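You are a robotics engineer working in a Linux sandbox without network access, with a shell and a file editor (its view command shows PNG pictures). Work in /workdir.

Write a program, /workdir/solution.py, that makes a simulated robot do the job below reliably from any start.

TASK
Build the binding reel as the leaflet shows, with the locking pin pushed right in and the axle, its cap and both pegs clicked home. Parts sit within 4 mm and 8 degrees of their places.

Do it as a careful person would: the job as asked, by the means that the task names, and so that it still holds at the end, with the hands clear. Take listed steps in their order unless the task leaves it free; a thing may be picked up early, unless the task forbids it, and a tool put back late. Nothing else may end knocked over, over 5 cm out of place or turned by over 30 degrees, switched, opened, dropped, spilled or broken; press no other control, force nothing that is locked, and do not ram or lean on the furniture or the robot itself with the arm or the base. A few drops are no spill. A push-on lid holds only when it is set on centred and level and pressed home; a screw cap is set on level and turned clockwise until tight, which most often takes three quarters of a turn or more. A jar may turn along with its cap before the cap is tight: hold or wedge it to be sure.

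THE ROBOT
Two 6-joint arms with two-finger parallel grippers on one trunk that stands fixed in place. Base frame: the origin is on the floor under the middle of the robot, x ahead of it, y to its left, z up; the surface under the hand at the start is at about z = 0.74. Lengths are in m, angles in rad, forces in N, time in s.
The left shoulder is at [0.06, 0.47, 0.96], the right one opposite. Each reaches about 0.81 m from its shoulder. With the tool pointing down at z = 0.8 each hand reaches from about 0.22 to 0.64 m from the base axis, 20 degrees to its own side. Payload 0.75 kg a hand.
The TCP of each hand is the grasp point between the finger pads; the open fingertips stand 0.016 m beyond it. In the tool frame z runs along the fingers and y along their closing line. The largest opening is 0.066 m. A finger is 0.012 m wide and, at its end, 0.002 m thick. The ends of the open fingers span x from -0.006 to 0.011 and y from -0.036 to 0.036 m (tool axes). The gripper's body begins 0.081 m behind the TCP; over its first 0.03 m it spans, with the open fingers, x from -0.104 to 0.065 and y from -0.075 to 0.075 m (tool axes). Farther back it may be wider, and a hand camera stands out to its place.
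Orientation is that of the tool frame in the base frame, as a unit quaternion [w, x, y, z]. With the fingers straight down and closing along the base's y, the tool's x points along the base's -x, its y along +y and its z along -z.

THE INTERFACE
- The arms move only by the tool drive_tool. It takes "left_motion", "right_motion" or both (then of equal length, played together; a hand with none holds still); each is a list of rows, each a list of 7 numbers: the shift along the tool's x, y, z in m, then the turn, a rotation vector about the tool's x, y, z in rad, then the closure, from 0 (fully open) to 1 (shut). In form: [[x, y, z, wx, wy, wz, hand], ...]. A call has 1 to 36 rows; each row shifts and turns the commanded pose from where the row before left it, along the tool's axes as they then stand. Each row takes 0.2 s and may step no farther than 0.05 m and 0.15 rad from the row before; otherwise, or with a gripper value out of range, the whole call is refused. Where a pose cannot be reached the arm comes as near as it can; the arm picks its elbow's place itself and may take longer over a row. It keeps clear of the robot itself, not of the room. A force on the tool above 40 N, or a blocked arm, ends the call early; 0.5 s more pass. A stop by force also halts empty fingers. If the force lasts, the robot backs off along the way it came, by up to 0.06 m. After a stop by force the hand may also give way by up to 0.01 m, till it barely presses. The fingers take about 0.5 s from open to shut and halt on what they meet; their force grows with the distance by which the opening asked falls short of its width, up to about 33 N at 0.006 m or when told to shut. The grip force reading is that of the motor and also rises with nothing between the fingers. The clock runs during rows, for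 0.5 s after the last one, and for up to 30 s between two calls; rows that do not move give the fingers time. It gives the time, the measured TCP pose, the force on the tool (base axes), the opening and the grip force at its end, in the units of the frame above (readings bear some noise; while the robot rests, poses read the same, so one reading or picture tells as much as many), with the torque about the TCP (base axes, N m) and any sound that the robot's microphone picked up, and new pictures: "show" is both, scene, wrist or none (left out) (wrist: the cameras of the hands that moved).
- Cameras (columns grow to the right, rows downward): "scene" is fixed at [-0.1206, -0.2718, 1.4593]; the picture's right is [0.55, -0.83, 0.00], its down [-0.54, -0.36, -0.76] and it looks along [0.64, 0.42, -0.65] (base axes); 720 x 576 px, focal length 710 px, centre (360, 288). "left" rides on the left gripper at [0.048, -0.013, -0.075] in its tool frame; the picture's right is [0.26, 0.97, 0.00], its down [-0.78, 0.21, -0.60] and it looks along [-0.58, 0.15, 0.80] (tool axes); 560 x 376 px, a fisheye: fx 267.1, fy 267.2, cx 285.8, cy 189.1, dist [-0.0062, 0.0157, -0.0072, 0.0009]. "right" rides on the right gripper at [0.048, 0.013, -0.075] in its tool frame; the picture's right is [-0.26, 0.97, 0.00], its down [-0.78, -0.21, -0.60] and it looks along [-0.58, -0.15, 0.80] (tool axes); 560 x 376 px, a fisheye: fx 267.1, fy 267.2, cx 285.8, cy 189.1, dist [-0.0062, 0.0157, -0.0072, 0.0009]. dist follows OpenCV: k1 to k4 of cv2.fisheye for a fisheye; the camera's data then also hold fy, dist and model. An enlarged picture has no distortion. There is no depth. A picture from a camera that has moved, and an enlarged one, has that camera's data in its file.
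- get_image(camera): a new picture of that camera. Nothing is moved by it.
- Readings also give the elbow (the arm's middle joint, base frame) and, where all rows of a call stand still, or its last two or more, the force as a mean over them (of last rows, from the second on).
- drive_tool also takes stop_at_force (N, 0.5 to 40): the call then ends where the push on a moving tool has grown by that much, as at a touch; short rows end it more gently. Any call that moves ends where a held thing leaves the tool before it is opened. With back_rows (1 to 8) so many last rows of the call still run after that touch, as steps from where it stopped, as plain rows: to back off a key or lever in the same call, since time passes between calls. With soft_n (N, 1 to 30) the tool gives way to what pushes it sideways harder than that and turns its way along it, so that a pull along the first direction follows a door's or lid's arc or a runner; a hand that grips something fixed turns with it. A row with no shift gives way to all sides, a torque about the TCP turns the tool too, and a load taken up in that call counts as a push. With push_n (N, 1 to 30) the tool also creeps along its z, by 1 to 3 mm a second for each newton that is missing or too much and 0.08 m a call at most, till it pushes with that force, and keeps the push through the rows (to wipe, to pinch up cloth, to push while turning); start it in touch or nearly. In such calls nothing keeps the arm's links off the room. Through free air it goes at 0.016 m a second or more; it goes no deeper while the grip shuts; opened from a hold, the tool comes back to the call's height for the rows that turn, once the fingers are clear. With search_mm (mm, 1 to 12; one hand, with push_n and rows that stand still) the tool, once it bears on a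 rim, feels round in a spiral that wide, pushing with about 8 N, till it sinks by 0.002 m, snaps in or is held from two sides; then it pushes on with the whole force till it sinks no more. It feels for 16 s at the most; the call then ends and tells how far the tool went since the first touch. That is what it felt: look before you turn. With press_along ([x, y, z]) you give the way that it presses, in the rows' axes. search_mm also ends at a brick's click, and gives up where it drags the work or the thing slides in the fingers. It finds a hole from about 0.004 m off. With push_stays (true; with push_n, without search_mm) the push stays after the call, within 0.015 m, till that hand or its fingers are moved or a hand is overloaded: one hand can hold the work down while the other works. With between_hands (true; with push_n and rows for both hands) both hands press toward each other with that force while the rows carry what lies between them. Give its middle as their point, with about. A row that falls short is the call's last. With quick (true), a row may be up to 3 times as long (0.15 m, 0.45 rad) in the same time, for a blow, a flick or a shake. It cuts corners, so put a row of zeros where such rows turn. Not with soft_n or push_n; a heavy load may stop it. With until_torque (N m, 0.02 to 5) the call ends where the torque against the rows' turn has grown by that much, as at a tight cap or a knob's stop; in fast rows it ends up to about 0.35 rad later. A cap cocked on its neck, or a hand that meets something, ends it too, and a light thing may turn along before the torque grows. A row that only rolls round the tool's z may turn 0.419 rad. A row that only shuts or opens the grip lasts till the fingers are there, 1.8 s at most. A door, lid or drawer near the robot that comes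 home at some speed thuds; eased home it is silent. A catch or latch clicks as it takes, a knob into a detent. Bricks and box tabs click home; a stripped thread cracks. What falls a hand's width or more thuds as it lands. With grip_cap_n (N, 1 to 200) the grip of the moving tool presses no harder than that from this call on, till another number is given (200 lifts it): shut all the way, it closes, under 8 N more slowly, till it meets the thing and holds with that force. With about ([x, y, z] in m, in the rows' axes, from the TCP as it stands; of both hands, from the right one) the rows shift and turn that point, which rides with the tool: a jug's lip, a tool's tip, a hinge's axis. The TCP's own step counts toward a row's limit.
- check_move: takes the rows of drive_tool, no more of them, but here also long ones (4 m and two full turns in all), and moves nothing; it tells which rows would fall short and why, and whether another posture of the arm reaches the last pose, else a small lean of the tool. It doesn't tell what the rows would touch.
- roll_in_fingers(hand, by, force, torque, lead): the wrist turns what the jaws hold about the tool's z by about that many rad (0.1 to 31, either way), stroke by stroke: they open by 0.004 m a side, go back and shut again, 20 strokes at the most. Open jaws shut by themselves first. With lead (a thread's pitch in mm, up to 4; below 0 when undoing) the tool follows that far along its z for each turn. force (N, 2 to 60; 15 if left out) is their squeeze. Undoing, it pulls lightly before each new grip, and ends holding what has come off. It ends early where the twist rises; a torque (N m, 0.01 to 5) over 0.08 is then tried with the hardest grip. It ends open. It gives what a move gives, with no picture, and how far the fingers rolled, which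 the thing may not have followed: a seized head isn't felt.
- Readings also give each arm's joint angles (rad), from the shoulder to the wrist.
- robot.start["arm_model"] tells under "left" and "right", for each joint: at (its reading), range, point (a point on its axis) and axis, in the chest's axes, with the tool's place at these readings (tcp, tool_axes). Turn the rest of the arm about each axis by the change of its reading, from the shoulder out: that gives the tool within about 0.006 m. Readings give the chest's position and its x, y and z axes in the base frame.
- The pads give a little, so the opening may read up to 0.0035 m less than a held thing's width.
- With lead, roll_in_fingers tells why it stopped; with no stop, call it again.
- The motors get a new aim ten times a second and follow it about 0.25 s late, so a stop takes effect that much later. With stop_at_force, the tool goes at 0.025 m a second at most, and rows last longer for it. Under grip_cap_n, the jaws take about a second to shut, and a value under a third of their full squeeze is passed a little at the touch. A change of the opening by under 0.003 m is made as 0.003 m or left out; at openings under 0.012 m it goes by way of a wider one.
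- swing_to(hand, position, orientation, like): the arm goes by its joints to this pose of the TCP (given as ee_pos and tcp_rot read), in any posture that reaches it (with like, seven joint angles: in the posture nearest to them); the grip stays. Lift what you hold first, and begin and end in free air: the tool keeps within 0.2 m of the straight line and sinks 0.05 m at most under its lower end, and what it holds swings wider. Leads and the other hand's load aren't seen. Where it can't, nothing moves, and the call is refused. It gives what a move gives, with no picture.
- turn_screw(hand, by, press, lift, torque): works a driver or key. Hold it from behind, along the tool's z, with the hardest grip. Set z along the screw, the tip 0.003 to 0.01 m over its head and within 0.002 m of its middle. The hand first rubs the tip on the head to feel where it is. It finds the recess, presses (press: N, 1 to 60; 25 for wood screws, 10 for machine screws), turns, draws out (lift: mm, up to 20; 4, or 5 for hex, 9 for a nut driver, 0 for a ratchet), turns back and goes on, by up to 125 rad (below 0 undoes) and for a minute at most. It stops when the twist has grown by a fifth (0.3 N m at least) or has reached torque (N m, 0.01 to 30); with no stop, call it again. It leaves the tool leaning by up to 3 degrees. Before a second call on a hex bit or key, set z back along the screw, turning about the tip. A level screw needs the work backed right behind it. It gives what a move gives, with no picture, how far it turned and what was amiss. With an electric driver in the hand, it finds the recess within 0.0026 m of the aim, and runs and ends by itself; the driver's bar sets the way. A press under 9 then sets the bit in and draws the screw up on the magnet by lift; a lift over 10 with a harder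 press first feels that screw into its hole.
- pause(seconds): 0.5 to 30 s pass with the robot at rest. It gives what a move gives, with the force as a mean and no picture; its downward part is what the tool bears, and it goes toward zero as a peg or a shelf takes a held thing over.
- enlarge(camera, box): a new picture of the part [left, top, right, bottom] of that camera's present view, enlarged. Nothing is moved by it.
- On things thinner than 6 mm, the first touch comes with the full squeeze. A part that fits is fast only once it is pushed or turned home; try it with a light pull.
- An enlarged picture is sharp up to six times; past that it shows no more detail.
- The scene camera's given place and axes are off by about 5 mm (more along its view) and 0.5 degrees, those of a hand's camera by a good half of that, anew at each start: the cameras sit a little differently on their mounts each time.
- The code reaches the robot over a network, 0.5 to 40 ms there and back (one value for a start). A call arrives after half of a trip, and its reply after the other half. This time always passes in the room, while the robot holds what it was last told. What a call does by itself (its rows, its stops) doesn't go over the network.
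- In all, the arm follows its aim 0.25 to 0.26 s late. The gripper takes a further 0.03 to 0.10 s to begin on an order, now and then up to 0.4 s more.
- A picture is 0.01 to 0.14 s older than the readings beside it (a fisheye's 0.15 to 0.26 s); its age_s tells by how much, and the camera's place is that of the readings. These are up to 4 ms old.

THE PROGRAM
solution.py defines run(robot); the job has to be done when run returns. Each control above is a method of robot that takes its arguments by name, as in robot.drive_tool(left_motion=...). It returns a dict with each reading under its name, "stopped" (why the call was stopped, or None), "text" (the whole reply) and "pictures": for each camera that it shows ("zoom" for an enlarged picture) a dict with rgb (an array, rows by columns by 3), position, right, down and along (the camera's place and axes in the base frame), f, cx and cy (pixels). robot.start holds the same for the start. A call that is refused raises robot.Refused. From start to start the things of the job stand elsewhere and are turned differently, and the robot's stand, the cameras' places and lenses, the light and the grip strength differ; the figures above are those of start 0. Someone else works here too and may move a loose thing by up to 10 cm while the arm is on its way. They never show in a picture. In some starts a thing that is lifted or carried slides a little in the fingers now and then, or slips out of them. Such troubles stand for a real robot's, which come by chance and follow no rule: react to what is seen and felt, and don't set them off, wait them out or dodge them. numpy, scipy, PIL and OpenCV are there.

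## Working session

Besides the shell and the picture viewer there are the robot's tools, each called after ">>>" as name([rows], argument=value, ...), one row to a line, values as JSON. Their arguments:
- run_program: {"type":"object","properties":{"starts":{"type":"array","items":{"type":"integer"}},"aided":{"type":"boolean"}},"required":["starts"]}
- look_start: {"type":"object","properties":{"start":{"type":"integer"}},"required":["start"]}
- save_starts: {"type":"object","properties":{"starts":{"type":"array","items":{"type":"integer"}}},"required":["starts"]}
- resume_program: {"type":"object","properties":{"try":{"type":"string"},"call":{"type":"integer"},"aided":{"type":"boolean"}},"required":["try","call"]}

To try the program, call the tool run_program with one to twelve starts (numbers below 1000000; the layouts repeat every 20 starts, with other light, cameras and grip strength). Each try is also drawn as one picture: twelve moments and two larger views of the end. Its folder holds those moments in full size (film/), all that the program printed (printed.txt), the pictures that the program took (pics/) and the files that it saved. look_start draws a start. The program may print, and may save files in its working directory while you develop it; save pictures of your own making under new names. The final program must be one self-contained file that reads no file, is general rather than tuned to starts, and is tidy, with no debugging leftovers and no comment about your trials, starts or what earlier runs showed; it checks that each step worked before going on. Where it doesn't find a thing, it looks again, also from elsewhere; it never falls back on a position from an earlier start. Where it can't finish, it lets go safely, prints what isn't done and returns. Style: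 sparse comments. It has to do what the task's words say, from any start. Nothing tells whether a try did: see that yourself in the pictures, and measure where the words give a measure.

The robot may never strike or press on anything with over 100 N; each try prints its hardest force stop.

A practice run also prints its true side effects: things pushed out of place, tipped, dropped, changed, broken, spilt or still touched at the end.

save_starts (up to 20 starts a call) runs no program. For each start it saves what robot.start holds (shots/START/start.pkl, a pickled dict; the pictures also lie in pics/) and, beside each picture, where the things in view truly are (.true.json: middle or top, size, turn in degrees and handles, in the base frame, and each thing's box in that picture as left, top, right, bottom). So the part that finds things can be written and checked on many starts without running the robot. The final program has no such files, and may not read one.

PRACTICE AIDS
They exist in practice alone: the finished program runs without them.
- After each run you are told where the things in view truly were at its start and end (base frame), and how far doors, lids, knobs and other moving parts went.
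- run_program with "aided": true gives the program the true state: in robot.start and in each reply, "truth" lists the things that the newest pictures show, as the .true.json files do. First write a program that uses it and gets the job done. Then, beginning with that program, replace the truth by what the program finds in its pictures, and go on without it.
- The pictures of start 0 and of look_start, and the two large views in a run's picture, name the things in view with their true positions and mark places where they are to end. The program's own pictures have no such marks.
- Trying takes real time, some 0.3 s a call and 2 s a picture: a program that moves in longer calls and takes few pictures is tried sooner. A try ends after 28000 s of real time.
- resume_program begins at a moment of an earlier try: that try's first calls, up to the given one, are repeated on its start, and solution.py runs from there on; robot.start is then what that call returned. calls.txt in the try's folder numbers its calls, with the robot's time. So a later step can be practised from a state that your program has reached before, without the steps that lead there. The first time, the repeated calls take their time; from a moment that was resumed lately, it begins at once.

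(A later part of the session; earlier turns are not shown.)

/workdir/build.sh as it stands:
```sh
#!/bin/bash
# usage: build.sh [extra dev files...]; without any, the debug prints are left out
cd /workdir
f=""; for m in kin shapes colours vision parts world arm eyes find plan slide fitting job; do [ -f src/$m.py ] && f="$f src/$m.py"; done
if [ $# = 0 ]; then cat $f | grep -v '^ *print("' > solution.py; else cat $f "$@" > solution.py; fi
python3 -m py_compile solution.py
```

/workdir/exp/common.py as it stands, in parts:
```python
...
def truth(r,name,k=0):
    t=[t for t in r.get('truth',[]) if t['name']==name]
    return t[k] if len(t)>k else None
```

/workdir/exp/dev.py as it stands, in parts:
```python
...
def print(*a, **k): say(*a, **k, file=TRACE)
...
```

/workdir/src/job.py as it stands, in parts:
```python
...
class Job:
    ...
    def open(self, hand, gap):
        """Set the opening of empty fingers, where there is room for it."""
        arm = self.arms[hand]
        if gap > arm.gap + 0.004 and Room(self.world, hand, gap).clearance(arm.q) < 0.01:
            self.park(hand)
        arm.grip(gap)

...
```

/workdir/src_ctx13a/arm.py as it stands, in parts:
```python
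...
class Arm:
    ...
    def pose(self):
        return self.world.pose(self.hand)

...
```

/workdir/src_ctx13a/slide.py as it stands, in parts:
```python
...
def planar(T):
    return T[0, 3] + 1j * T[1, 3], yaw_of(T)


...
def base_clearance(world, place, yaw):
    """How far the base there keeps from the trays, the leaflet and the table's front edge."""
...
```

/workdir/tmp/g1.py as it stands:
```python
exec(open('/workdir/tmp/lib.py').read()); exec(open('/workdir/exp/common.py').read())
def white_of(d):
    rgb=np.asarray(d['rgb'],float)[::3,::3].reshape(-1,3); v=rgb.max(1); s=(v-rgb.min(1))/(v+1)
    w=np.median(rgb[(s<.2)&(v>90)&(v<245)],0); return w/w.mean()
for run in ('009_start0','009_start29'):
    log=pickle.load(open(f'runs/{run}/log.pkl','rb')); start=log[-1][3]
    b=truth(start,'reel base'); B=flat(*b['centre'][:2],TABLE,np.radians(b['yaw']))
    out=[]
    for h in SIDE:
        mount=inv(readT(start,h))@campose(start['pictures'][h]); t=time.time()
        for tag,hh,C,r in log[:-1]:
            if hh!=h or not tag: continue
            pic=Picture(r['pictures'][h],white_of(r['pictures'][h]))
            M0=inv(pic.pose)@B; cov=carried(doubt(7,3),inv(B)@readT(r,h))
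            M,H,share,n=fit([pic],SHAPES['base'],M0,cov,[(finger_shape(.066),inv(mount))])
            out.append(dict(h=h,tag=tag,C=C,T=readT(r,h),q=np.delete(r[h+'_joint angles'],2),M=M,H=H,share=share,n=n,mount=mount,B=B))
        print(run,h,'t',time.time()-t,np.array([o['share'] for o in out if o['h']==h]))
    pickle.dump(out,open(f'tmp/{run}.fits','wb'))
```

```bash
cd /workdir && for r in 041_start70 044_start110 045_start130 047_start150; do echo $r; grep -E "base off|  shove|  miss|== slid" runs/$r/trace.txt | cut -c1-170 | head -45; done; ls exp; cat exp/g1.py | head -30
```

```text
041_start70
base off [ 95.19  74.12 119.69] -1.0 0.65
  shove left [0.06+0.09j 0.  -1.j   0.04+0.j  ] [ 0.15 -0.3  -0.94] end [ 5.82 12.81  1.84] [13.1, 4.2, -1.7]
  miss [-2.92  4.32  0.32] of -8.0
base off [ 60.74  59.75 111.56] -1.0 0.65
  shove left [0.11+0.09j 0.2 -0.98j 0.06+0.j  ] [ 0.  0. -1.] end [5.46 7.67 2.89] [10.6, 0.6, 1.3]
  miss [-6.04 -0.12  1.42] of -27.0
base off [ 4.87 44.92 85.91] -1.0 0.65
  shove left [ 0.13-0.06j -1.  +0.j    0.06+0.j  ] [-0.24  0.4  -0.88] end [-2.23 -0.04  0.38] [-1.9, -12.3, -1.5]
  miss [-1.17 -2.09 -2.22] of -13.0
base off [ 13.47 105.62  70.24] -1.0 0.65
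  shove left [-0.11-0.09j -0.2 +0.98j  0.06+0.j  ] [ 0.1  -0.62 -0.78] end [-1.14  3.42  0.78] [-6.7, 3.4, 1.6]
  miss [ 8.31 -0.29  0.44] of -27.0
base off [63.08 79.49 43.82] -1.0 0.65
  shove left [-0.13+0.06j  0.92+0.39j  0.06+0.j  ] [ 0.16 -0.34 -0.93] end [11.51 25.6  -0.08] [5.9, 12.8, 9.3]
  miss [-8.09 -7.06  6.31] of -24.0
base off [34.41 39.31 26.4 ] -1.0 0.65
  shove left [-0.13+0.06j  0.92+0.39j  0.04+0.j  ] [-0.05 -0.47 -0.88] end [ 6.91 15.33  0.89] [11.0, 8.2, 4.6]
  miss [ 0.72 -4.    2.18] of -16.0
base off [ 1.41 14.66 12.09] 0.28 0.65
  shove left [-0.11-0.09j  0.2 +0.98j  0.03+0.j  ] [-0.02 -0.37 -0.93] end [-5.06  1.68 -1.93] [-3.2, 8.2, 1.1]
  miss [-5.13 -1.18 -1.98] of -8.0
base off [ 5.22 -9.98  1.75] 0.71 0.65
== slid call 135 t 295.4 real 419 cpu 77
  miss [-3.   -1.03  3.35] [0.59 0.95 0.23] ['scene', 'left']
  miss [ 0.35 -0.24  5.18] [-0.07 -0.22 -0.15] ['scene', 'left']
  miss [ 1.24 -0.65  3.41] [-0.11 -0.42 -0.53] ['scene', 'left']
  miss [ 0.31 -1.29  2.48] [-0.03 -0.25 -0.12] ['scene', 'right']
  miss [-1.44  0.84  2.87] [0.12 0.14 0.23] ['right', 'left']
  miss [-0.28  1.07  2.56] [ 0.16  0.14 -0.01] ['scene', 'right']
  miss [-0.25  2.38  1.35] [0.23 0.09 0.29] ['scene', 'right']
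  miss [ 0.98 -0.55  2.68] [0.2  0.05 0.02] ['scene', 'left']
  miss [-2.68 -0.83  2.71] [-0.53  0.25  0.24] ['right', 'left']
  miss [ 0.69 -0.61  2.59] [ 0.04 -0.38  0.07] ['scene', 'left']
044_start110
base off [ 96.56  76.48 120.3 ] -1.0 0.65
  shove left [ 0.13-0.06j -0.92-0.39j  0.04+0.j  ] [-0.23 -0.24 -0.94] end [-0.52 -1.28  6.53] [9.7, -11.0, 2.5]
  miss [-0.82  1.38  1.23] of -17.0
base off [ 67.93 106.4  104.97] -1.0 0.65
  shove left [0.11+0.09j 0.39-0.92j 0.06+0.j  ] [ 0.  0. -1.] end [10.23  9.18  6.46] [11.1, 0.6, 3.8]
  miss [2.47 1.04 3.23] of -29.0
base off [13.83 78.98 79.12] -1.0 0.65
  shove left [-0.11-0.09j  0.  +1.j    0.06+0.j  ] [-0.06 -0.59 -0.81] end [3.11 3.64 0.35] [-8.6, 4.7, 2.8]
  miss [-11.27  -5.84  -3.11] of -23.0
base off [72.61 72.78 52.69] -1.0 0.65
  shove left [0.11+0.09j 0.2 -0.98j 0.04+0.j  ] [ 0.  0. -1.] end [1.64 2.44 3.1 ] [6.9, -5.8, 2.9]
  miss [-3.13 -1.3   0.22] of -19.0
base off [39.73 99.2  34.23] -1.0 0.65
  shove left [-0.11-0.09j  0.2 +0.98j  0.06+0.j  ] [ 0.09 -0.36 -0.93] end [-6.14  3.01 -3.74] [-4.6, 10.1, 1.1]
  miss [-7.97 -5.53 -2.55] of -20.0
base off [60.73 47.91 11.97] -1.0 0.65
  shove left [-0.13+0.06j  0.92+0.39j  0.06+0.j  ] [ 0.13 -0.3  -0.94] end [16.8  16.45 10.27] [12.1, 3.1, 7.9]
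  miss [-5.7  -7.06  6.06] of -24.0
base off [13.1  29.51 -5.62] 0.34 0.65
  shove left [0.06-0.09j 0.2 +0.98j 0.03+0.j  ] [-0.38 -0.28 -0.88] end [1.14 1.88 1.44] [0.8, 9.5, -2.4]
  miss [-2.45 -0.69  0.7 ] of 7.0
base off [9.54 4.24 2.13] 0.63 0.65
== slid call 164 t 405.1 real 753 cpu 126
  miss [-3.9  -3.9   2.02] [-0.66  0.58  0.04] ['scene', 'left']
  miss [1.63 0.77 4.43] [ 0.07 -0.46  0.01] ['scene', 'left']
  miss [ 1.4  -1.26  2.39] [-0.43 -1.24 -0.58] ['scene', 'left']
  miss [-2.15 -0.8   3.61] [-0.19 -0.79 -0.03] ['left', 'right']
  miss [0.49 1.89 0.67] [ 0.24 -0.33  0.57] ['left', 'right']
  miss [ 0.32 -1.86  4.18] [ 0.17  0.02 -0.23] ['scene', 'left']
045_start130
base off [ 94.96  74.42 119.89] -1.0 0.65
  shove left [ 0.13-0.06j -0.92-0.39j  0.04+0.j  ] [-0.23 -0.24 -0.94] part 0.96 strain 0.05
  miss [-0.47  3.05  1.08] of -16.0
base off [ 69.49 103.11 105.19] -1.0 0.65
  shove left [0.11+0.09j 0.  -1.j   0.06+0.j  ] [ 0.  0. -1.] part 0.96 strain 0.26
  miss [-1.06  1.87 -1.29] of -23.0
base off [13.94 99.28 81.18] -1.0 0.65
  shove left [-0.11-0.09j -0.2 +0.98j  0.06+0.j  ] [-0.1  -0.57 -0.82] part 1.01 strain 0.07
  miss [ 3.39 -1.2  -0.21] of -27.0
base off [70.84 84.8  54.07] -1.0 0.65
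  shove left [0.11+0.09j 0.39-0.92j 0.06+0.j  ] [-0.18  0.09 -0.98] part 0.99 strain 0.06
  miss [-14.67  -4.71   2.15] of -29.0
base off [ 28.1  121.4   27.36] -1.0 0.65
  shove left [-0.11-0.09j  0.39+0.92j  0.06+0.j  ] [ 0.  0. -1.] part 1.01 strain 0.35
  miss [-4.71 -7.54 -4.78] of -15.0
base off [29.27 69.05  7.95] -1.0 0.65
  shove left [-0.13+0.j   0.98-0.2j  0.03+0.j ] [ 0.01  0.33 -0.94] part 0.88 strain 0.18
  miss [-0.19  0.37  0.15] of 2.0
base off [ 6.6  69.48 10.18] -1.0 0.65
  shove left [-0.06-0.09j  0.2 +0.98j  0.06+0.j  ] [-0.03 -0.37 -0.93] part 1.0 strain 0.29
  miss [-7.38 -2.04 -4.24] of -8.0
base off [ 9.55 12.69 -2.4 ] 0.51 0.65
== slid call 162 t 326.6 real 620 cpu 83
  miss [-1.07  0.16  2.49] [ 0.86  0.52 -0.3 ] ['scene', 'left']
  miss [-1.22 -1.01  5.12] [-0.51 -1.07 -0.44] ['scene', 'left']
  miss [ 2.11 -1.47  3.75] [-0.43 -0.68 -0.19] ['scene', 'left']
  miss [ 0.34 -0.51  0.99] [ 0.12 -0.05  0.12] ['left', 'right']
  miss [-0.7  -1.06  3.91] [-0.04 -0.22 -0.03] ['scene', 'left']
  miss [-0.21  0.25  1.71] [-0.49  0.5  -1.11] ['left', 'right']
  miss [-1.5  -1.16  2.9 ] [-0.25 -0.15 -1.48] ['left', 'right']
  miss [0.83 2.69 2.84] [-0.04 -0.16  0.47] ['left']
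  miss [ 0.49 -0.82  2.14] [-0.44 -0.25  0.03] ['right', 'left']
  miss [-0.42 -1.4   3.32] [-0.67 -0.05  0.05] ['scene', 'left']
  miss [-0.82 -0.48  6.6 ] [ 0.1  -0.01 -0.34] ['right', 'scene', 'left']
  miss [1.13 0.83 1.06] [-0.22  0.4   0.2 ] ['scene', 'left']
047_start150
base off [ 95.47  74.49 119.93] -1.0 0.65
  shove left [ 0.13-0.06j -0.92-0.39j  0.04+0.j  ] [-0.23 -0.24 -0.94] part 0.97 strain 0.05
  miss [0.74 3.32 1.88] of -16.0
base off [ 69.75 102.8  105.85] -1.0 0.65
  shove left [0.11+0.09j 0.  -1.j   0.06+0.j  ] [ 0.  0. -1.] part 0.96 strain 0.26
  miss [-1.57  3.81 -1.05] of -23.0
base off [16.77 98.91 82.07] -1.0 0.65
  shove left [-0.11-0.09j -0.2 +0.98j  0.06+0.j  ] [-0.05 -0.33 -0.94] part 1.0 strain 0.07
  miss [6.49 0.76 0.29] of -27.0
base off [73.12 83.41 55.56] -1.0 0.65
  shove left [0.11+0.09j 0.39-0.92j 0.06+0.j  ] [-0.18  0.08 -0.98] part 0.99 strain 0.07
  miss [-16.12  -3.79   2.41] of -29.0
base off [ 31.5  119.31  29.19] -1.0 0.65
  shove left [-0.06-0.09j  0.  +1.j    0.06+0.j  ] [-0.14 -0.45 -0.88] part 0.99 strain 0.25
  miss [ 1.28 -1.07 -3.44] of -12.0
base off [54.72 66.71 13.81] -1.0 0.65
  shove left [-0.13+0.06j  0.98-0.2j   0.04+0.j  ] [ 0.  0. -1.] part 0.94 strain 0.27
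  miss [ 0.26  2.27 -0.86] of -5.0
base off [15.04 64.11  7.9 ] -1.0 0.65
  shove left [-0.06-0.09j  0.2 +0.98j  0.06+0.j  ] [-0.04 -0.37 -0.93] part 0.99 strain 0.32
  miss [-8.96 -1.67 -4.55] of -8.0
base off [17.92  6.99 -5.05] 0.5 0.65
  shove left [-0.13-0.06j  0.98-0.2j   0.01+0.j  ] [ 0.08  0.32 -0.94] part 0.88 strain 0.12
  miss [ 0.12  0.2  -0.12] of 4.0
base off [ 6.34  9.97 -1.11] 0.55 0.65
== slid call 179 t 345.3 real 673 cpu 82
  miss [-3.96 -2.54  4.14] [-0.8   0.93  0.16] 2
  miss [ 0.56 -1.13  5.85] [-0.   -0.78 -0.32] 2
  miss [ 2.48 -2.91  4.83] [-0.38 -0.57 -0.43] 2
  miss [-2.03 -1.47  0.67] [ 0.36 -0.12 -0.24] 2
  miss [ 0.72 -1.25  4.15] [-0.01 -0.09  0.29] 2
  miss [-0.8  -2.45  3.64] [-0.45 -0.22 -0.25] 2
  miss [ 0.02 -0.87  2.02] [-0.12 -0.41 -0.39] 3
  miss [-0.14  0.24  1.17] [0.15 0.13 0.27] 2
  miss [-0.59 -1.16  2.97] [-0.55  0.21  0.01] 2
  miss [-1.17  0.47  1.79] [-0.25  0.56  0.09] 2
  miss [-1.08 -0.45  1.03] [-0.1  -0.07 -0.14] 2
axle.py
bore.py
bore2.py
common.py
dev.py
e1.py
e2.py
e3.py
e4.py
e5.py
e6.py
e7.py
e8.py
e9.py
f1.py
f2.py
f3.py
g1.py
g2.py
g3.py
g4.py
g5.py
g6.py
h1.py
inject.py
pool_all.py


def run(robot):
    job = restore(robot, "020_start29/ck_towed.pkl"); w = job.world
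    name = "post"
    h = job.fetch(name)
    f = Fitting(job, h, name); f.offer()
    checkpoint(job, "offered", f)
    tell(job, name)
    f.press([(f.cornered(.0022, -.003, 1), 1)])
    f.press([(f.cornered(-.003, -.004, 1), 1.5)])
    f.look(SIDE)
    f.press([(f.cornered(-.002, -.006, .6), 2), (f.cornered(-.001, -.009, .2), 2)])
    f.press([(along(.015), 2)])
    f.press([(along(0), 2)])
    f.press([(along(0), 5)])
    f.shaken(2, 3); f.look(SIDE); print(f.off * 1000)
    checkpoint(job, "in", f)
    tell(job, name)
    print(job.robot.last["text"])
```

```bash
cd /workdir && cat > exp/slideonly.py <<'EOF'


def mount(self, name):
    raise TimeoutError("slide only")
Job.mount = mount
_shove = Job.shove
SHOVED = []
def shove(self, *a):
    SHOVED.append(1)
    if len(SHOVED) > 16: raise TimeoutError("many shoves")
    p, y = planar(self.world.pose("base"))
    t = self.robot.truth.get("base")
    print("AT", np.round([p.real, p.imag], 3) * 1000, round(np.degrees(y)), "clear", round(base_clearance(self.world, p, y) * 1000), "true", t and t["centre"], t and t["yaw"])
    pickle.dump(self.world.__dict__, open("w%02d.pkl" % len(SHOVED), "wb"))
    return _shove(self, *a)
Job.shove = shove
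EOF
./build.sh exp/dev.py exp/slideonly.py
```

```text
(no output)
```

>>> run_program(starts=[410], aided=true)

```text
start 410: the program ran to its end; ended at 293 s after 167 calls; force stops 0; side effects: none; picture: runs/050_start410/film.png
truly, at the start (base frame, m): reel base middle [0.426, 0.271, 0.766], turned -59.0 degrees; reel post middle [0.479, 0.66, 0.808], turned -96.0 degrees; locking pin middle [0.332, 0.665, 0.757], turned -90.0 degrees; spacer middle [0.32, 0.009, 0.761], turned -165.0 degrees; plain disc middle [0.466, 0.032, 0.803], turned -168.0 degrees; binding roll middle [0.463, -0.035, 0.786], turned -165.0 degrees; crank disc middle [0.459, -0.116, 0.803], turned 88.0 degrees; guide bar middle [0.407, 0.606, 0.754], turned -95.0 degrees; reel axle middle [0.349, 0.562, 0.765], turned -91.0 degrees; axle cap middle [0.316, -0.072, 0.762], turned 91.0 degrees; guide peg middle [0.494, 0.57, 0.776], turned -90.0 degrees; guide peg middle [0.494, 0.51, 0.776], turned -90.0 degrees; green parts tray middle [0.387, -0.046, 0.755], turned -93.0 degrees; binding reel leaflet middle [0.7, 0.281, 0.873], turned -89.0 degrees; red parts tray middle [0.394, 0.59, 0.754], turned -90.0 degrees
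truly, at the end (base frame, m): reel base middle [0.339, 0.21, 0.766], turned 179.0 degrees; reel post middle [0.479, 0.66, 0.808], turned -96.0 degrees; locking pin middle [0.332, 0.665, 0.757], turned -90.0 degrees; spacer middle [0.32, 0.009, 0.761], turned -165.0 degrees; plain disc middle [0.466, 0.032, 0.803], turned -168.0 degrees; binding roll middle [0.463, -0.035, 0.786], turned -165.0 degrees; crank disc middle [0.459, -0.116, 0.803], turned 88.0 degrees; guide bar middle [0.407, 0.606, 0.754], turned -95.0 degrees; reel axle middle [0.349, 0.562, 0.765], turned -91.0 degrees; axle cap middle [0.316, -0.072, 0.762], turned 91.0 degrees; guide peg middle [0.494, 0.57, 0.776], turned -90.0 degrees; guide peg middle [0.494, 0.51, 0.776], turned -90.0 degrees; red parts tray middle [0.394, 0.59, 0.754], turned -90.0 degrees; binding reel leaflet middle [0.7, 0.281, 0.873], turned -89.0 degrees; green parts tray middle [0.387, -0.046, 0.755], turned -93.0 degrees
FAILED TimeoutError: slide only
```

```bash
cd /workdir && grep -E "^AT|base off|  shove|  miss|== slid|== survey" runs/050_start410/trace.txt | cut -c1-170; ls runs/049_start410/pics/*.png | xargs -n1 basename | tr '\n' ' ' | cut -c1-1500; sed -n 76,100p runs/049_start410/calls.txt | tr '\n' ';'; ls runs/049_start410/film
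```

```text
== survey call 56 t 121.1 real 173 cpu 29
base off [ 95.6   73.59 119.71] -1.0 0.65
AT [419. 274.] -59 clear 30 true [0.426, 0.271, 0.766] -59.0
  shove left [ 0.13-0.06j -0.92-0.39j  0.04+0.j  ] [-0.23 -0.24 -0.94] part 0.96 strain 0.06
  miss [-0.29  2.9   1.44] of -16.0
base off [ 69.72 102.45 105.27] -1.0 0.65
AT [393. 302.] -74 clear 16 true [0.4, 0.3, 0.766] -74.0
  shove left [0.11+0.09j 0.  -1.j   0.06+0.j  ] [ 0.  0. -1.] part 0.97 strain 0.26
  miss [-1.26  3.39 -1.51] of -23.0
base off [15.02 98.92 80.78] -1.0 0.65
AT [338. 299.] -98 clear 27 true [0.346, 0.297, 0.766] -98.0
  shove left [-0.11-0.09j -0.2 +0.98j  0.06+0.j  ] [-0.06 -0.33 -0.94] part 1.03 strain 0.07
  miss [ 7.3  -0.77 -0.1 ] of -28.0
base off [70.63 81.95 53.17] -1.0 0.65
AT [394. 282.] -126 clear 30 true [0.402, 0.28, 0.766] -126.0
  shove left [0.11+0.09j 0.39-0.92j 0.06+0.j  ] [-0.17  0.09 -0.98] part 0.97 strain 0.05
  miss [-17.84  -3.16   2.14] of -28.0
base off [ 34.07 119.14  26.88] -1.0 0.65
AT [357. 319.] -152 clear 12 true [0.364, 0.318, 0.766] -152.0
  shove left [-0.11-0.09j  0.39+0.92j  0.06+0.j  ] [ 0.  0. -1.] part 1.02 strain 0.37
  miss [-2.93 -8.97 -4.19] of -15.0
base off [31.89 67.97  7.91] -1.0 0.65
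AT [355. 268.] -171 clear 45 true [0.362, 0.267, 0.766] -171.0
  shove left [-0.13+0.j   0.98-0.2j  0.03+0.j ] [ 0.01  0.33 -0.94] part 1.03 strain 0.18
  miss [ 0.63  1.34 -0.37] of 2.0
base off [ 4.69 67.46  9.99] -1.0 0.65
AT [328. 267.] -169 clear 16 true [0.335, 0.266, 0.766] -169.0
  shove left [-0.06-0.09j  0.2 +0.98j  0.06+0.j  ] [-0.03 -0.37 -0.93] part 1.01 strain 0.29
  miss [-8.71 -2.89 -4.23] of -8.0
base off [ 8.49 10.5  -2.46] 0.53 0.65
== slid call 167 t 293.4 real 411 cpu 46
000_left.png 000_right.png 000_scene.png 003_left.png 004_zoom.png 007_right.png 008_zoom.png 014_scene.png 018_right.png 020_right.png 024_scene.png 028_left.png 030_left.png 034_scene.png 038_left.png 040_left.png 041_zoom.png 044_scene.png 050_right.png 056_left.png 060_scene.png 064_left.png 066_left.png 067_zoom.png 071_scene.png 076_left.png 087_left.png 092_left.png 110_left.png 115_left.png 123_left.png 128_left.png 136_left.png 141_left.png 148_left.png 153_left.png 161_left.png 167_left.png 177_left.png 183_left.png 191_left.png 195_left.png 204_left.png 210_left.png 217_left.png 224_left.png 231_left.png 237_left.png 244_left.png 249_left.png 256_left.png 262_left.png 269_left.png 274_left.png 281_left.png 287_left.png 294_left.png 298_left.png 306_left.png 310_left.png 317_left.png 323_left.png 330_left.png 335_left.png 343_left.png 347_left.png 354_left.png 359_left.png 368_left.png 374_left.png 381_left.png 385_left.png 393_left.png 397_left.png 404_left.png 408_left.png 416_left.png 422_left.png 429_left.png 434_left.png 441_left.png 446_left.png 456_left.png 461_left.png 468_left.png 472_left.png 479_left.png 484_left.png 491_left.png 497_left.png 507_left.png 512_left.png 520_left.png 525_left.png 532_left.png 537_left.png 545_left.png 550_left.png 557_left.png 563_left.png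 570_left.png 574_left.png 581_left.png 586_left.png 594_left.png 
76 168.1 s drive_tool;77 170.1 s drive_tool;78 171.7 s drive_tool;79 173.2 s drive_tool;80 174.8 s drive_tool;81 175.9 s drive_tool;82 177.1 s drive_tool;83 178.0 s drive_tool;84 178.9 s drive_tool;85 179.8 s drive_tool;86 180.7 s drive_tool;87 181.9 s drive_tool;88 184.4 s drive_tool;89 185.4 s pause;90 185.5 s get_image;91 191.9 s drive_tool;92 196.9 s drive_tool;93 197.9 s pause;94 197.9 s get_image;95 199.4 s drive_tool;96 200.4 s drive_tool;97 201.7 s drive_tool;98 202.6 s drive_tool;99 205.0 s drive_tool;100 206.0 s pause;00_0s.png
01_35s.png
02_66s.png
03_131s.png
04_177s.png
05_262s.png
06_368s.png
07_520s.png
08_688s.png
09_855s.png
10_1006s.png
11_1123s.png
```

```bash
cd /workdir && rm -f tmp/a.png && python3 - <<'EOF'
import cv2,numpy as np
d='runs/049_start410/'
fs=['pics/076_left.png','pics/087_left.png','pics/092_left.png','pics/110_left.png','pics/115_left.png','pics/123_left.png']
ims=[cv2.putText(cv2.imread(d+f),f[5:],(5,20),0,0.6,(255,255,255),2) for f in fs]
top=np.vstack([np.hstack(ims[:3]),np.hstack(ims[3:])])
fl=[cv2.resize(cv2.imread(d+'film/'+f),(560,448)) for f in ('03_131s.png','04_177s.png','06_368s.png')]
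cv2.imwrite('tmp/a.png',np.vstack([top,np.hstack(fl)]))
EOF
```

```text
(no output)
```

View /workdir/tmp/a.png

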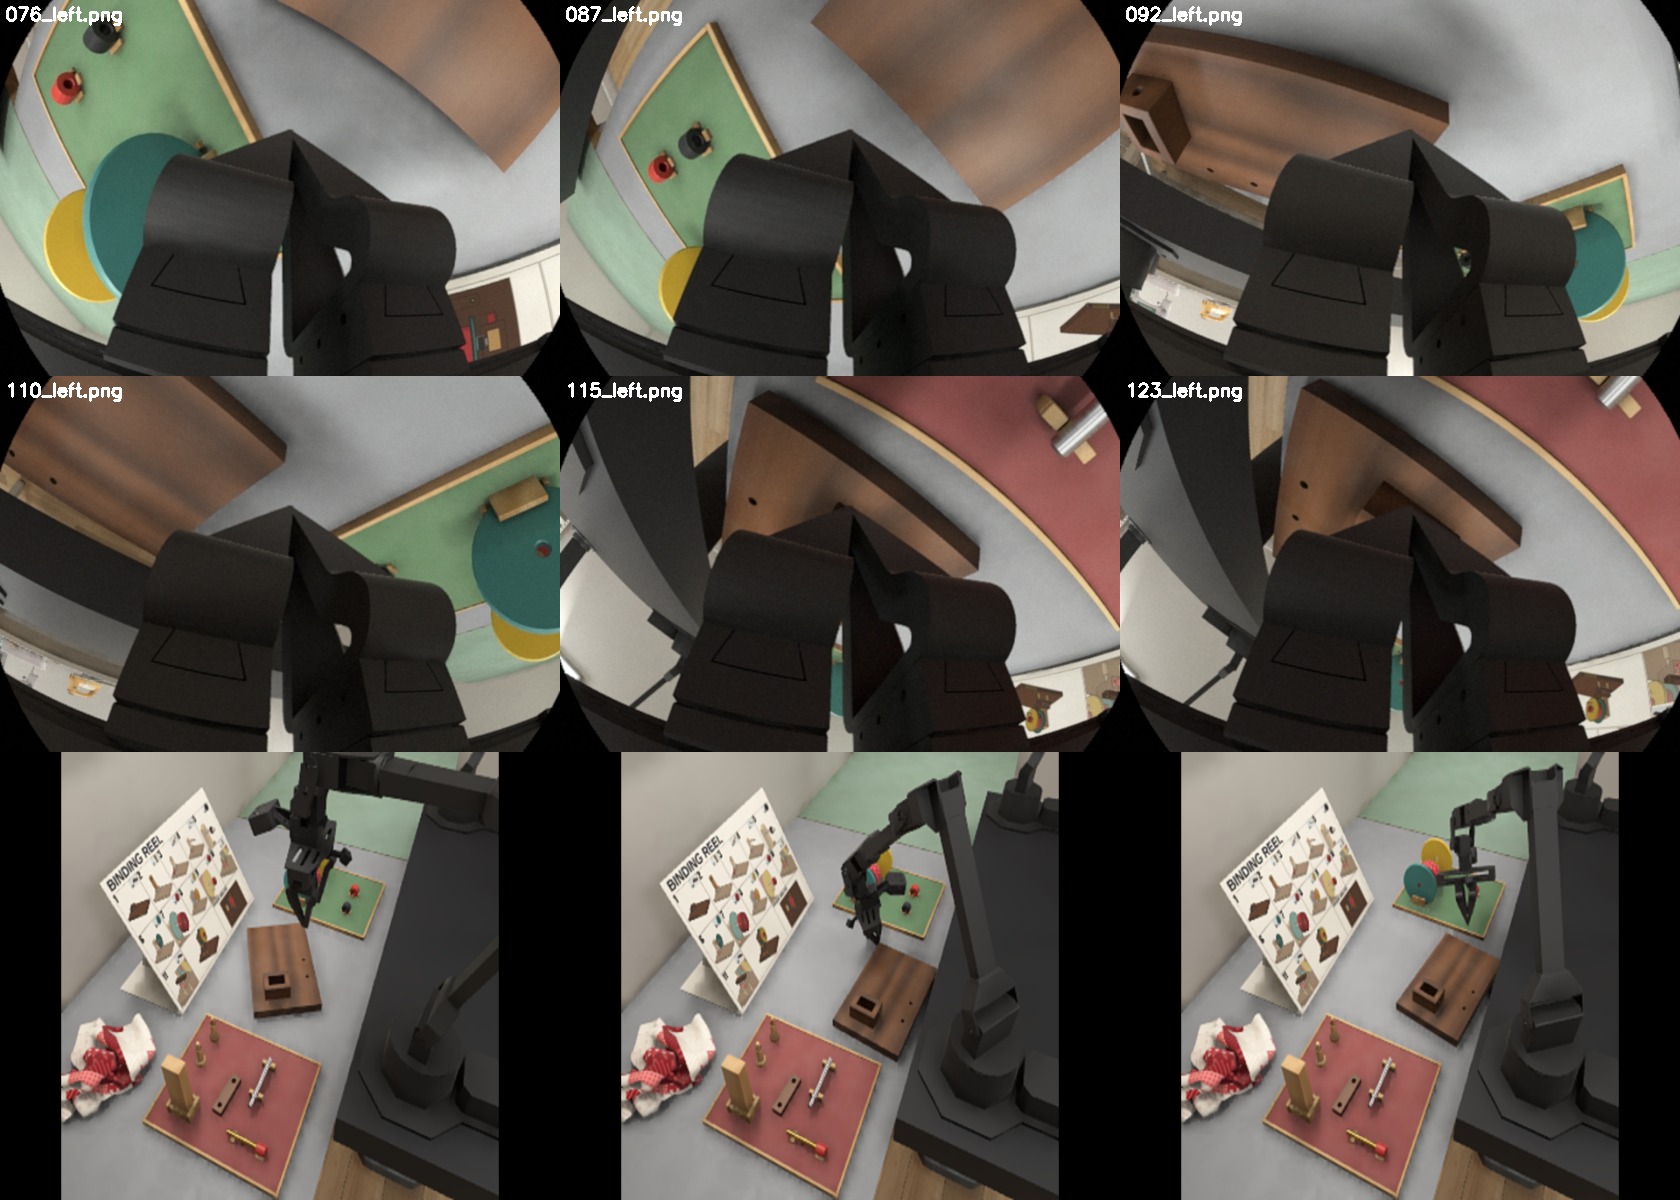

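```bash
cd /workdir && cat > solution.py <<'EOF'
def run(robot):
    s = robot.start
    print({k: s.get(k) for k in ("t", "left_ee_pos", "left_tcp_rot", "left_contact_force", "stopped")})
    r = robot.get_image(camera="scene")
    print([(t["centre"], t["yaw"]) for t in r["truth"] if t["name"] == "reel base"])
EOF
sed -n 56,92p runs/050_start410/calls.txt | tr '\n' ';'; grep -n -A12 "^AT .393" runs/050_start410/trace.txt | cut -c1-200; cat runs/049_start410/pics/092_left.json | head -c 600; echo; cat runs/049_start410/pics/110_left.json | head -c 600
```

```text
56 121.1 s get_image;57 124.8 s drive_tool;58 129.8 s drive_tool;59 130.8 s pause;60 130.8 s get_image;61 132.2 s drive_tool;62 133.3 s drive_tool;63 134.8 s drive_tool;64 136.2 s drive_tool;65 137.6 s drive_tool;66 138.7 s drive_tool;67 139.6 s drive_tool;68 142.2 s drive_tool;69 143.2 s pause;70 143.2 s get_image;71 146.6 s drive_tool;72 151.4 s drive_tool;73 152.4 s pause;74 152.4 s get_image;75 153.9 s drive_tool;76 155.0 s drive_tool;77 156.9 s drive_tool;78 158.3 s drive_tool;79 159.6 s drive_tool;80 161.0 s drive_tool;81 162.3 s drive_tool;82 163.5 s drive_tool;83 164.6 s drive_tool;84 165.5 s drive_tool;85 166.4 s drive_tool;86 167.5 s drive_tool;87 170.1 s drive_tool;88 171.1 s pause;89 171.1 s get_image;90 174.6 s drive_tool;91 182.5 s drive_tool;92 183.6 s drive_tool;35:AT [393. 302.] -74 clear 16 true [0.4, 0.3, 0.766] -74.0
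36- #74 l: base 0.94/0.91/299 1.1mm 0.4d
37-    step 0.2 lag 6.6 z 15 drag 7.9 [11.3, 1.3, 1.6]
38-    step 0.34 lag 1.2 z 15 drag 8.1 [9.8, 0.2, 1.4]
39-    step 0.53 lag 3.8 z 16 drag 8.7 [12.2, -0.4, 2.4]
40-    step 0.69 lag -1.5 z 16 drag 8.5 [9.8, 0.4, 6.0]
41-    step 0.9 lag -2.5 z 17 drag 8.1 [9.6, -1.1, 4.0]
42-    step 1 lag 5.0 z 17 drag 8.9 [12.8, -2.4, 5.6]
43-    step 1 lag 4.8 z 17 drag 9.7 [11.5, -1.4, 9.9]
44-    step 1 lag 4.7 z 17 drag 10.5 [11.5, -1.0, 9.4]
45-    step 1 lag 3.4 z 17 drag 11.1 [12.7, 0.1, 12.9]
46-  shove left [0.11+0.09j 0.  -1.j   0.06+0.j  ] [ 0.  0. -1.] part 0.97 strain 0.26
47- #89 l: base 0.96/0.94/245 4.1mm 1.4d; red tray -; green tray 0.89/0.69/127 2.0mm 0.2d
{"position": [0.5263, 0.2989, 0.8667], "right": [0.7068, -0.7059, -0.0452], "down": [-0.3299, -0.3855, 0.8617], "along": [-0.6258, -0.5942, -0.5054], "f": 267.1, "cx": 285.8, "cy": 189.1, "fy": 267.2, "dist": [-0.0062, 0.0157, -0.0072, 0.0009], "model": "fisheye", "age_s": 0.186}
{"position": [0.4238, 0.2179, 0.8831], "right": [0.7169, -0.6961, -0.039], "down": [-0.3276, -0.3856, 0.8626], "along": [-0.6154, -0.6056, -0.5044], "f": 267.1, "cx": 285.8, "cy": 189.1, "fy": 267.2, "dist": [-0.0062, 0.0157, -0.0072, 0.0009], "model": "fisheye", "age_s": 0.178}
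```

>>> resume_program(try="049_start410", call=76, aided=true)

```text
start 410: the program ran to its end; ended at 168 s after 1 calls; force stops 0; side effects: br base is still touched; picture: runs/051_start410/film.png
truly, at the start (base frame, m): reel base middle [0.426, 0.271, 0.766], turned -59.0 degrees; reel post middle [0.479, 0.66, 0.808], turned -96.0 degrees; locking pin middle [0.332, 0.665, 0.757], turned -90.0 degrees; spacer middle [0.32, 0.009, 0.761], turned -165.0 degrees; plain disc middle [0.466, 0.032, 0.803], turned -168.0 degrees; binding roll middle [0.463, -0.035, 0.786], turned -165.0 degrees; crank disc middle [0.459, -0.116, 0.803], turned 88.0 degrees; guide bar middle [0.407, 0.606, 0.754], turned -95.0 degrees; reel axle middle [0.349, 0.562, 0.765], turned -91.0 degrees; axle cap middle [0.316, -0.072, 0.762], turned 91.0 degrees; guide peg middle [0.494, 0.57, 0.776], turned -90.0 degrees; guide peg middle [0.494, 0.51, 0.776], turned -90.0 degrees; green parts tray middle [0.387, -0.046, 0.755], turned -93.0 degrees; binding reel leaflet middle [0.7, 0.281, 0.873], turned -89.0 degrees; red parts tray middle [0.394, 0.59, 0.754], turned -90.0 degrees
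truly, at the end (base frame, m): reel base middle [0.338, 0.312, 0.766], turned -71.0 degrees; reel post middle [0.479, 0.66, 0.808], turned -96.0 degrees; locking pin middle [0.332, 0.665, 0.757], turned -90.0 degrees; spacer middle [0.32, 0.009, 0.761], turned -165.0 degrees; plain disc middle [0.466, 0.032, 0.803], turned -168.0 degrees; binding roll middle [0.463, -0.035, 0.786], turned -165.0 degrees; crank disc middle [0.459, -0.116, 0.803], turned 88.0 degrees; guide bar middle [0.407, 0.606, 0.754], turned -95.0 degrees; reel axle middle [0.349, 0.562, 0.765], turned -91.0 degrees; axle cap middle [0.316, -0.072, 0.762], turned 91.0 degrees; guide peg middle [0.494, 0.57, 0.776], turned -90.0 degrees; guide peg middle [0.494, 0.51, 0.776], turned -90.0 degrees; binding reel leaflet middle [0.7, 0.281, 0.873], turned -89.0 degrees; green parts tray middle [0.387, -0.046, 0.755], turned -93.0 degrees; red parts tray middle [0.394, 0.59, 0.754], turned -90.0 degrees
{'t': 168.1, 'left_ee_pos': [0.4638, 0.2406, 0.7669], 'left_tcp_rot': [0.081, 0.944, 0.267, -0.176], 'left_contact_force': [6.2, -0.9, -2.3], 'stopped': None}
[([0.338, 0.312, 0.766], -71.0)]
```

```bash
cd /workdir && for r in 049_start410 050_start410; do echo $r; for f in $(ls runs/$r/pics/*_left.json | sed -n 8,20p); do echo -n "$(basename $f) "; python3 -c "
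import json;d=json.load(open('$f'));print(d['position'],d['along'])"; done; done
```

```text
049_start410
064_left.json [0.348, 0.6106, 0.9045] [0.7121, 0.1861, -0.677]
066_left.json [0.3479, 0.6105, 0.9043] [0.7117, 0.186, -0.6774]
076_left.json [0.4323, 0.1569, 0.8858] [0.35, -0.5108, -0.7853]
087_left.json [0.3444, 0.2127, 0.9076] [0.3782, -0.4965, -0.7814]
092_left.json [0.5263, 0.2989, 0.8667] [-0.6258, -0.5942, -0.5054]
110_left.json [0.4238, 0.2179, 0.8831] [-0.6154, -0.6056, -0.5044]
115_left.json [0.2858, 0.5246, 0.866] [0.2125, -0.8287, -0.5178]
123_left.json [0.2998, 0.5139, 0.8794] [0.2189, -0.8238, -0.5229]
128_left.json [0.2877, 0.5163, 0.8669] [0.2156, -0.8257, -0.5212]
136_left.json [0.2995, 0.5015, 0.8771] [0.2111, -0.8274, -0.5203]
141_left.json [0.2875, 0.504, 0.8676] [0.2072, -0.8261, -0.5241]
148_left.json [0.2962, 0.4905, 0.8768] [0.2141, -0.8324, -0.5112]
153_left.json [0.2875, 0.4933, 0.8672] [0.2011, -0.8289, -0.5219]
050_start410
064_left.json [0.3491, 0.6101, 0.9054] [0.7142, 0.1909, -0.6734]
066_left.json [0.3489, 0.61, 0.9052] [0.7139, 0.1908, -0.6737]
076_left.json [0.434, 0.1557, 0.8865] [0.3566, -0.5127, -0.7809]
087_left.json [0.3604, 0.1892, 0.9087] [0.3664, -0.5093, -0.7788]
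092_left.json [0.5731, 0.2476, 0.8909] [-0.541, -0.2826, -0.7921]
109_left.json [0.4717, 0.199, 0.9077] [-0.5394, -0.2962, -0.7882]
116_left.json [0.2152, 0.4406, 0.8903] [0.6008, -0.1758, -0.7798]
128_left.json [0.339, 0.4509, 0.9013] [0.5991, -0.1926, -0.7771]
133_left.json [0.3912, 0.1349, 0.8953] [0.433, -0.089, -0.897]
145_left.json [0.2681, 0.1696, 0.9173] [0.447, -0.0902, -0.89]
150_left.json [0.4309, 0.4223, 0.8944] [-0.1386, 0.5315, -0.8356]
164_left.json [0.4654, 0.342, 0.9095] [-0.1526, 0.5155, -0.8432]
170_left.json [0.5521, 0.2715, 0.8855] [-0.5756, 0.0439, -0.8166]
```

>>> resume_program(try="049_start410", call=60, aided=true)

```text
start 410: the program ran to its end; ended at 143 s after 1 calls; force stops 0; side effects: none; picture: runs/052_start410/film.png
truly, at the start (base frame, m): reel base middle [0.426, 0.271, 0.766], turned -59.0 degrees; reel post middle [0.479, 0.66, 0.808], turned -96.0 degrees; locking pin middle [0.332, 0.665, 0.757], turned -90.0 degrees; spacer middle [0.32, 0.009, 0.761], turned -165.0 degrees; plain disc middle [0.466, 0.032, 0.803], turned -168.0 degrees; binding roll middle [0.463, -0.035, 0.786], turned -165.0 degrees; crank disc middle [0.459, -0.116, 0.803], turned 88.0 degrees; guide bar middle [0.407, 0.606, 0.754], turned -95.0 degrees; reel axle middle [0.349, 0.562, 0.765], turned -91.0 degrees; axle cap middle [0.316, -0.072, 0.762], turned 91.0 degrees; guide peg middle [0.494, 0.57, 0.776], turned -90.0 degrees; guide peg middle [0.494, 0.51, 0.776], turned -90.0 degrees; green parts tray middle [0.387, -0.046, 0.755], turned -93.0 degrees; binding reel leaflet middle [0.7, 0.281, 0.873], turned -89.0 degrees; red parts tray middle [0.394, 0.59, 0.754], turned -90.0 degrees
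truly, at the end (base frame, m): reel base middle [0.375, 0.274, 0.766], turned -59.0 degrees; reel post middle [0.479, 0.66, 0.808], turned -96.0 degrees; locking pin middle [0.332, 0.665, 0.757], turned -90.0 degrees; spacer middle [0.32, 0.009, 0.761], turned -165.0 degrees; plain disc middle [0.466, 0.032, 0.803], turned -168.0 degrees; binding roll middle [0.463, -0.035, 0.786], turned -165.0 degrees; crank disc middle [0.459, -0.116, 0.803], turned 88.0 degrees; guide bar middle [0.407, 0.606, 0.754], turned -95.0 degrees; reel axle middle [0.349, 0.562, 0.765], turned -91.0 degrees; axle cap middle [0.316, -0.072, 0.762], turned 91.0 degrees; guide peg middle [0.494, 0.57, 0.776], turned -90.0 degrees; guide peg middle [0.494, 0.51, 0.776], turned -90.0 degrees; green parts tray middle [0.387, -0.046, 0.755], turned -93.0 degrees; binding reel leaflet middle [0.7, 0.281, 0.873], turned -89.0 degrees
{'t': 142.8, 'left_ee_pos': [0.4598, 0.1122, 0.8135], 'left_tcp_rot': [-0.053, 0.348, 0.918, -0.18], 'left_contact_force': [-2.9, 2.3, 0.8], 'stopped': None}
[([0.375, 0.274, 0.766], -59.0)]
```

```bash
cd /workdir && cat src/eyes.py; cat tmp/lib.py; ls runs/050_start410/looks | head -40 | tr '\n' ' '
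```

```text
def white_of(rgb):
    """The camera's colour cast, from the pixels that are nearly grey."""
    rgb = np.asarray(rgb, float)[::3, ::3, :3].reshape(-1, 3)
    value = rgb.max(1)
    white = np.median(rgb[(value - rgb.min(1) < 0.2 * value) & (value > 90) & (value < 245)], 0)
    return white / white.mean()


class Eyes:
    """Takes pictures and tells the world's filter where the things in them are."""

    def __init__(self, robot, world):
        self.robot, self.world, self.lens, self.white = robot, world, {}, {}
        for camera, data in robot.start["pictures"].items():
            self.white[camera] = white_of(data["rgb"])
            pic = self.lens[camera] = Picture(data, self.white[camera])
            if camera in SIDE:
                mount = inv(read_pose(robot.start, camera)) @ pic.pose
                world.put(camera + " camera", camera, mount, doubt((3, 3, 5), 0.35))
            else:
                world.put("scene camera", None, pic.pose, doubt((4, 4, 7), 0.4))

    def shoot(self, camera, spots=()):
        """The whole view, and an enlarged picture of each ball (centre, radius) that is in it."""
        self.world.read(self.robot.pause(seconds=0.5))
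        lens, view = self.lens[camera], inv(self.world.pose(camera + " camera"))
        shots = [self.robot.get_image(camera=camera)["pictures"][camera]]
        for centre, radius in spots:
            c = at(view, centre)
            px, half = lens.project(c), max(radius / np.linalg.norm(c) * lens.f[0], 45)
            if c[2] > 0 and lens.shows(px, 10) and half < 190:
                px = np.clip(px, half, np.maximum(lens.size - half, half))
                box = np.clip(np.r_[px - half, px + half], 0, np.tile(lens.size, 2))
                shots.append(self.robot.enlarge(camera=camera, box=[int(b) for b in box])["pictures"]["zoom"])
        return [Picture(data, self.white[camera]) for data in shots]

    def match(self, camera, pics, name, looser=0):
        view = inv(self.world.pose(camera + " camera"))
        bodies = {other: (shape, view @ T) for other, (shape, T) in self.world.bodies().items()}
        M, cov = self.world.between(camera + " camera", name)
        shape = bodies.pop(name)[0]
        return fit(pics, shape, M, 2 * cov + doubt(0.5, 0.2) + looser, list(bodies.values()))

    def measure(self, camera, pics, name, firm=0.0):
        """Refine where a thing is; tells whether it was seen. A poor match is tried again with more leeway."""
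        seen, leeway = self.match(camera, pics, name), 0
        if seen is None or seen.support < 40 * seen.share:
            return False
        for wider in (3, 8):
            if seen.share < 0.72 - 0.02 * wider:
                play = wider ** 2 * (self.world.play(name) if name in SHAPES else doubt(1.5, 0.2))
                other = self.match(camera, pics, name, play)
                if other and other.share > max(seen.share + 0.13, 0.6) and other.support > 1.15 * seen.support:
                    seen, leeway = other, play
        if name in PARTS and self.world.parent[name] not in (*SIDE, PARTS[name].host):
            firm = 0.25
        good = seen.share > (0.58 if name == "base" else 0.42) and seen.support > 25 and seen.firm > firm - 0.01
        if good:
            self.world.loosen(name if name in SHAPES else name + " camera", leeway)
            self.world.observe(camera + " camera", name, seen)
        return good

    def look(self, camera, names, spots=(), firm=0.0):
        pics = self.shoot(camera, spots)
        return {name for name in names if self.measure(camera, pics, name, firm)}

    def sightings(self, camera, name, middle, reach, spots=()):
        """Fits, the likeliest first, for a thing that lies loose within that reach of a point."""
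        world, pics, options = self.world, self.shoot(camera, spots), []
        view, shape = inv(world.pose(camera + " camera")), SHAPES[name]
        others = {other: (shape, view @ T) for other, (shape, T) in world.bodies().items()}
        load = {member: inv(others[name][1]) @ others.pop(member)[1] for member in world.family(name)[::-1]}
        for score, T in likely_poses(world, camera, pics[0], name, middle, reach):
            around = [*others.values(), *[(SHAPES[member], view @ T @ load[member]) for member in load if member != name]]
            leeway = doubt((8, 8, 10), 3) if name in SUPPORTS else carried(doubt(4, 7), pose(shape.middle))
            seen = fit(pics, shape, view @ T, leeway, around)
            if seen and seen.share > 0.5 and name == "crank disc":
                turns = [turned_to_handle(pics[-1], view, seen.pose @ pose(R=rot(X * flip)), around) for flip in (0, np.pi)]
                fits = [(evidence, fit(pics, shape, M, leeway, around)) for evidence, M in turns]
                seen = best((other.share + evidence / 3 if other else -1, other) for evidence, other in fits)[1]
            if seen and seen.share > 0.5 and seen.support > 20 and score > 0.5:
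                merit = seen.share / 2 if name in SUPPORTS else (seen.firm + 0.05) * coloured(pics[-1], shape, seen.pose, around)
                options.append((score * seen.share ** 2 * merit, seen))
        return [seen for rating, seen in sorted(options, key=lambda pair: -pair[0]) if rating > 0.05]

    def suppose(self, name, T):
        """Take it that a loose thing is near that pose."""
        if name in SUPPORTS:
            self.world.put(name, None, level(T), doubt((30, 30, 0.3), (0.1, 0.1, 10)))
        else:
            self.world.put(name, None, T, carried(doubt((30, 30, 4), 10), pose(SHAPES[name].middle, T[:3, :3].T)))

    def confirm(self, camera, name, middle, radius):
        """Find a loose thing from close by; tells whether it is there beyond doubt."""
        reach = np.full(2, 0.025 + 0.3 * radius)
        for seen in self.sightings(camera, name, middle[:2], reach, [(middle, radius + 0.015)])[:1]:
            if seen.share > 0.6 if name in SUPPORTS else seen.firm > (0.55 if name == "bar" else 0.3):
                T = self.world.pose(camera + " camera") @ seen.pose
                self.suppose(name, T)
                self.world.observe(camera + " camera", name, seen)
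                return True
        return False

    def calibrate(self, hand):
        """Find how the hand's camera sits from the outlines of its open fingers."""
        return self.look(hand, [hand], [(at(self.world.pose(hand), (0.004, 0, 0)), 0.055)])
import os,json,glob,pickle,sys,time
for f in os.environ.get('MODS','kin shapes colours vision parts world arm eyes find plan slide fitting job').split():
    if os.path.exists(f'/workdir/src/{f}.py'): exec(compile(open(f'/workdir/src/{f}.py').read(),f,'exec'))
sys.path.insert(0,'/workdir/tmp')
from mont import mont
np.set_printoptions(suppress=True,linewidth=200,precision=2)
def loadpic(png):
    d=json.load(open(png[:-4]+'.json')); d['rgb']=cv2.imread(png)[...,::-1]; return Picture(d)
def draw(pic,items,scale=1,others=(),im=None):
    if im is None: im=cv2.resize(np.clip(pic.rgb,0,255).astype(np.uint8)[...,::-1],None,fx=scale,fy=scale,interpolation=cv2.INTER_CUBIC)
    for k,(shape,M) in enumerate(items):
        e=visible_edges(pic,shape,M,[o for j,o in enumerate(items) if j!=k]+list(others),4.0)
        if not len(e['p']): continue
        o,s=edge_peaks(pic,e,3,1)
        for p,oo,ss in zip(e['px'],o[:,0],s[:,0]):
            q=np.round((p+0.5)*scale-0.5).astype(int)
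            im[max(q[1],0):q[1]+1+(scale>1),max(q[0],0):q[0]+1+(scale>1)]=(0,255,0) if abs(oo)<1 and ss>.15 else (255,0,255)
    return im
def hitz(pic,px,z,C=None):
    C=pic.pose if C is None else C
    r=pic.rays(px)@C[:3,:3].T
    return C[:3,3]+r*((z-C[2,3])/r[...,2:])
MM = np.array([1e3] * 3 + [57.3] * 3)
0004.after 0004.pkl 0008.after 0008.pkl 0012.pkl 0015.after 0015.pkl 0017.after 0017.pkl 0020.pkl 0023.after 0023.pkl 0025.after 0025.pkl 0028.pkl 0031.after 0031.pkl 0034.after 0034.pkl 0036.after 0036.pkl 0040.after 0040.pkl 0044.after 0044.pkl 0047.pkl 0050.after 0050.pkl 0053.after 0053.pkl 0056.after 0056.pkl 0060.after 0060.pkl 0070.after 0070.pkl 0074.after 0074.pkl 0089.after 0089.pkl 
```

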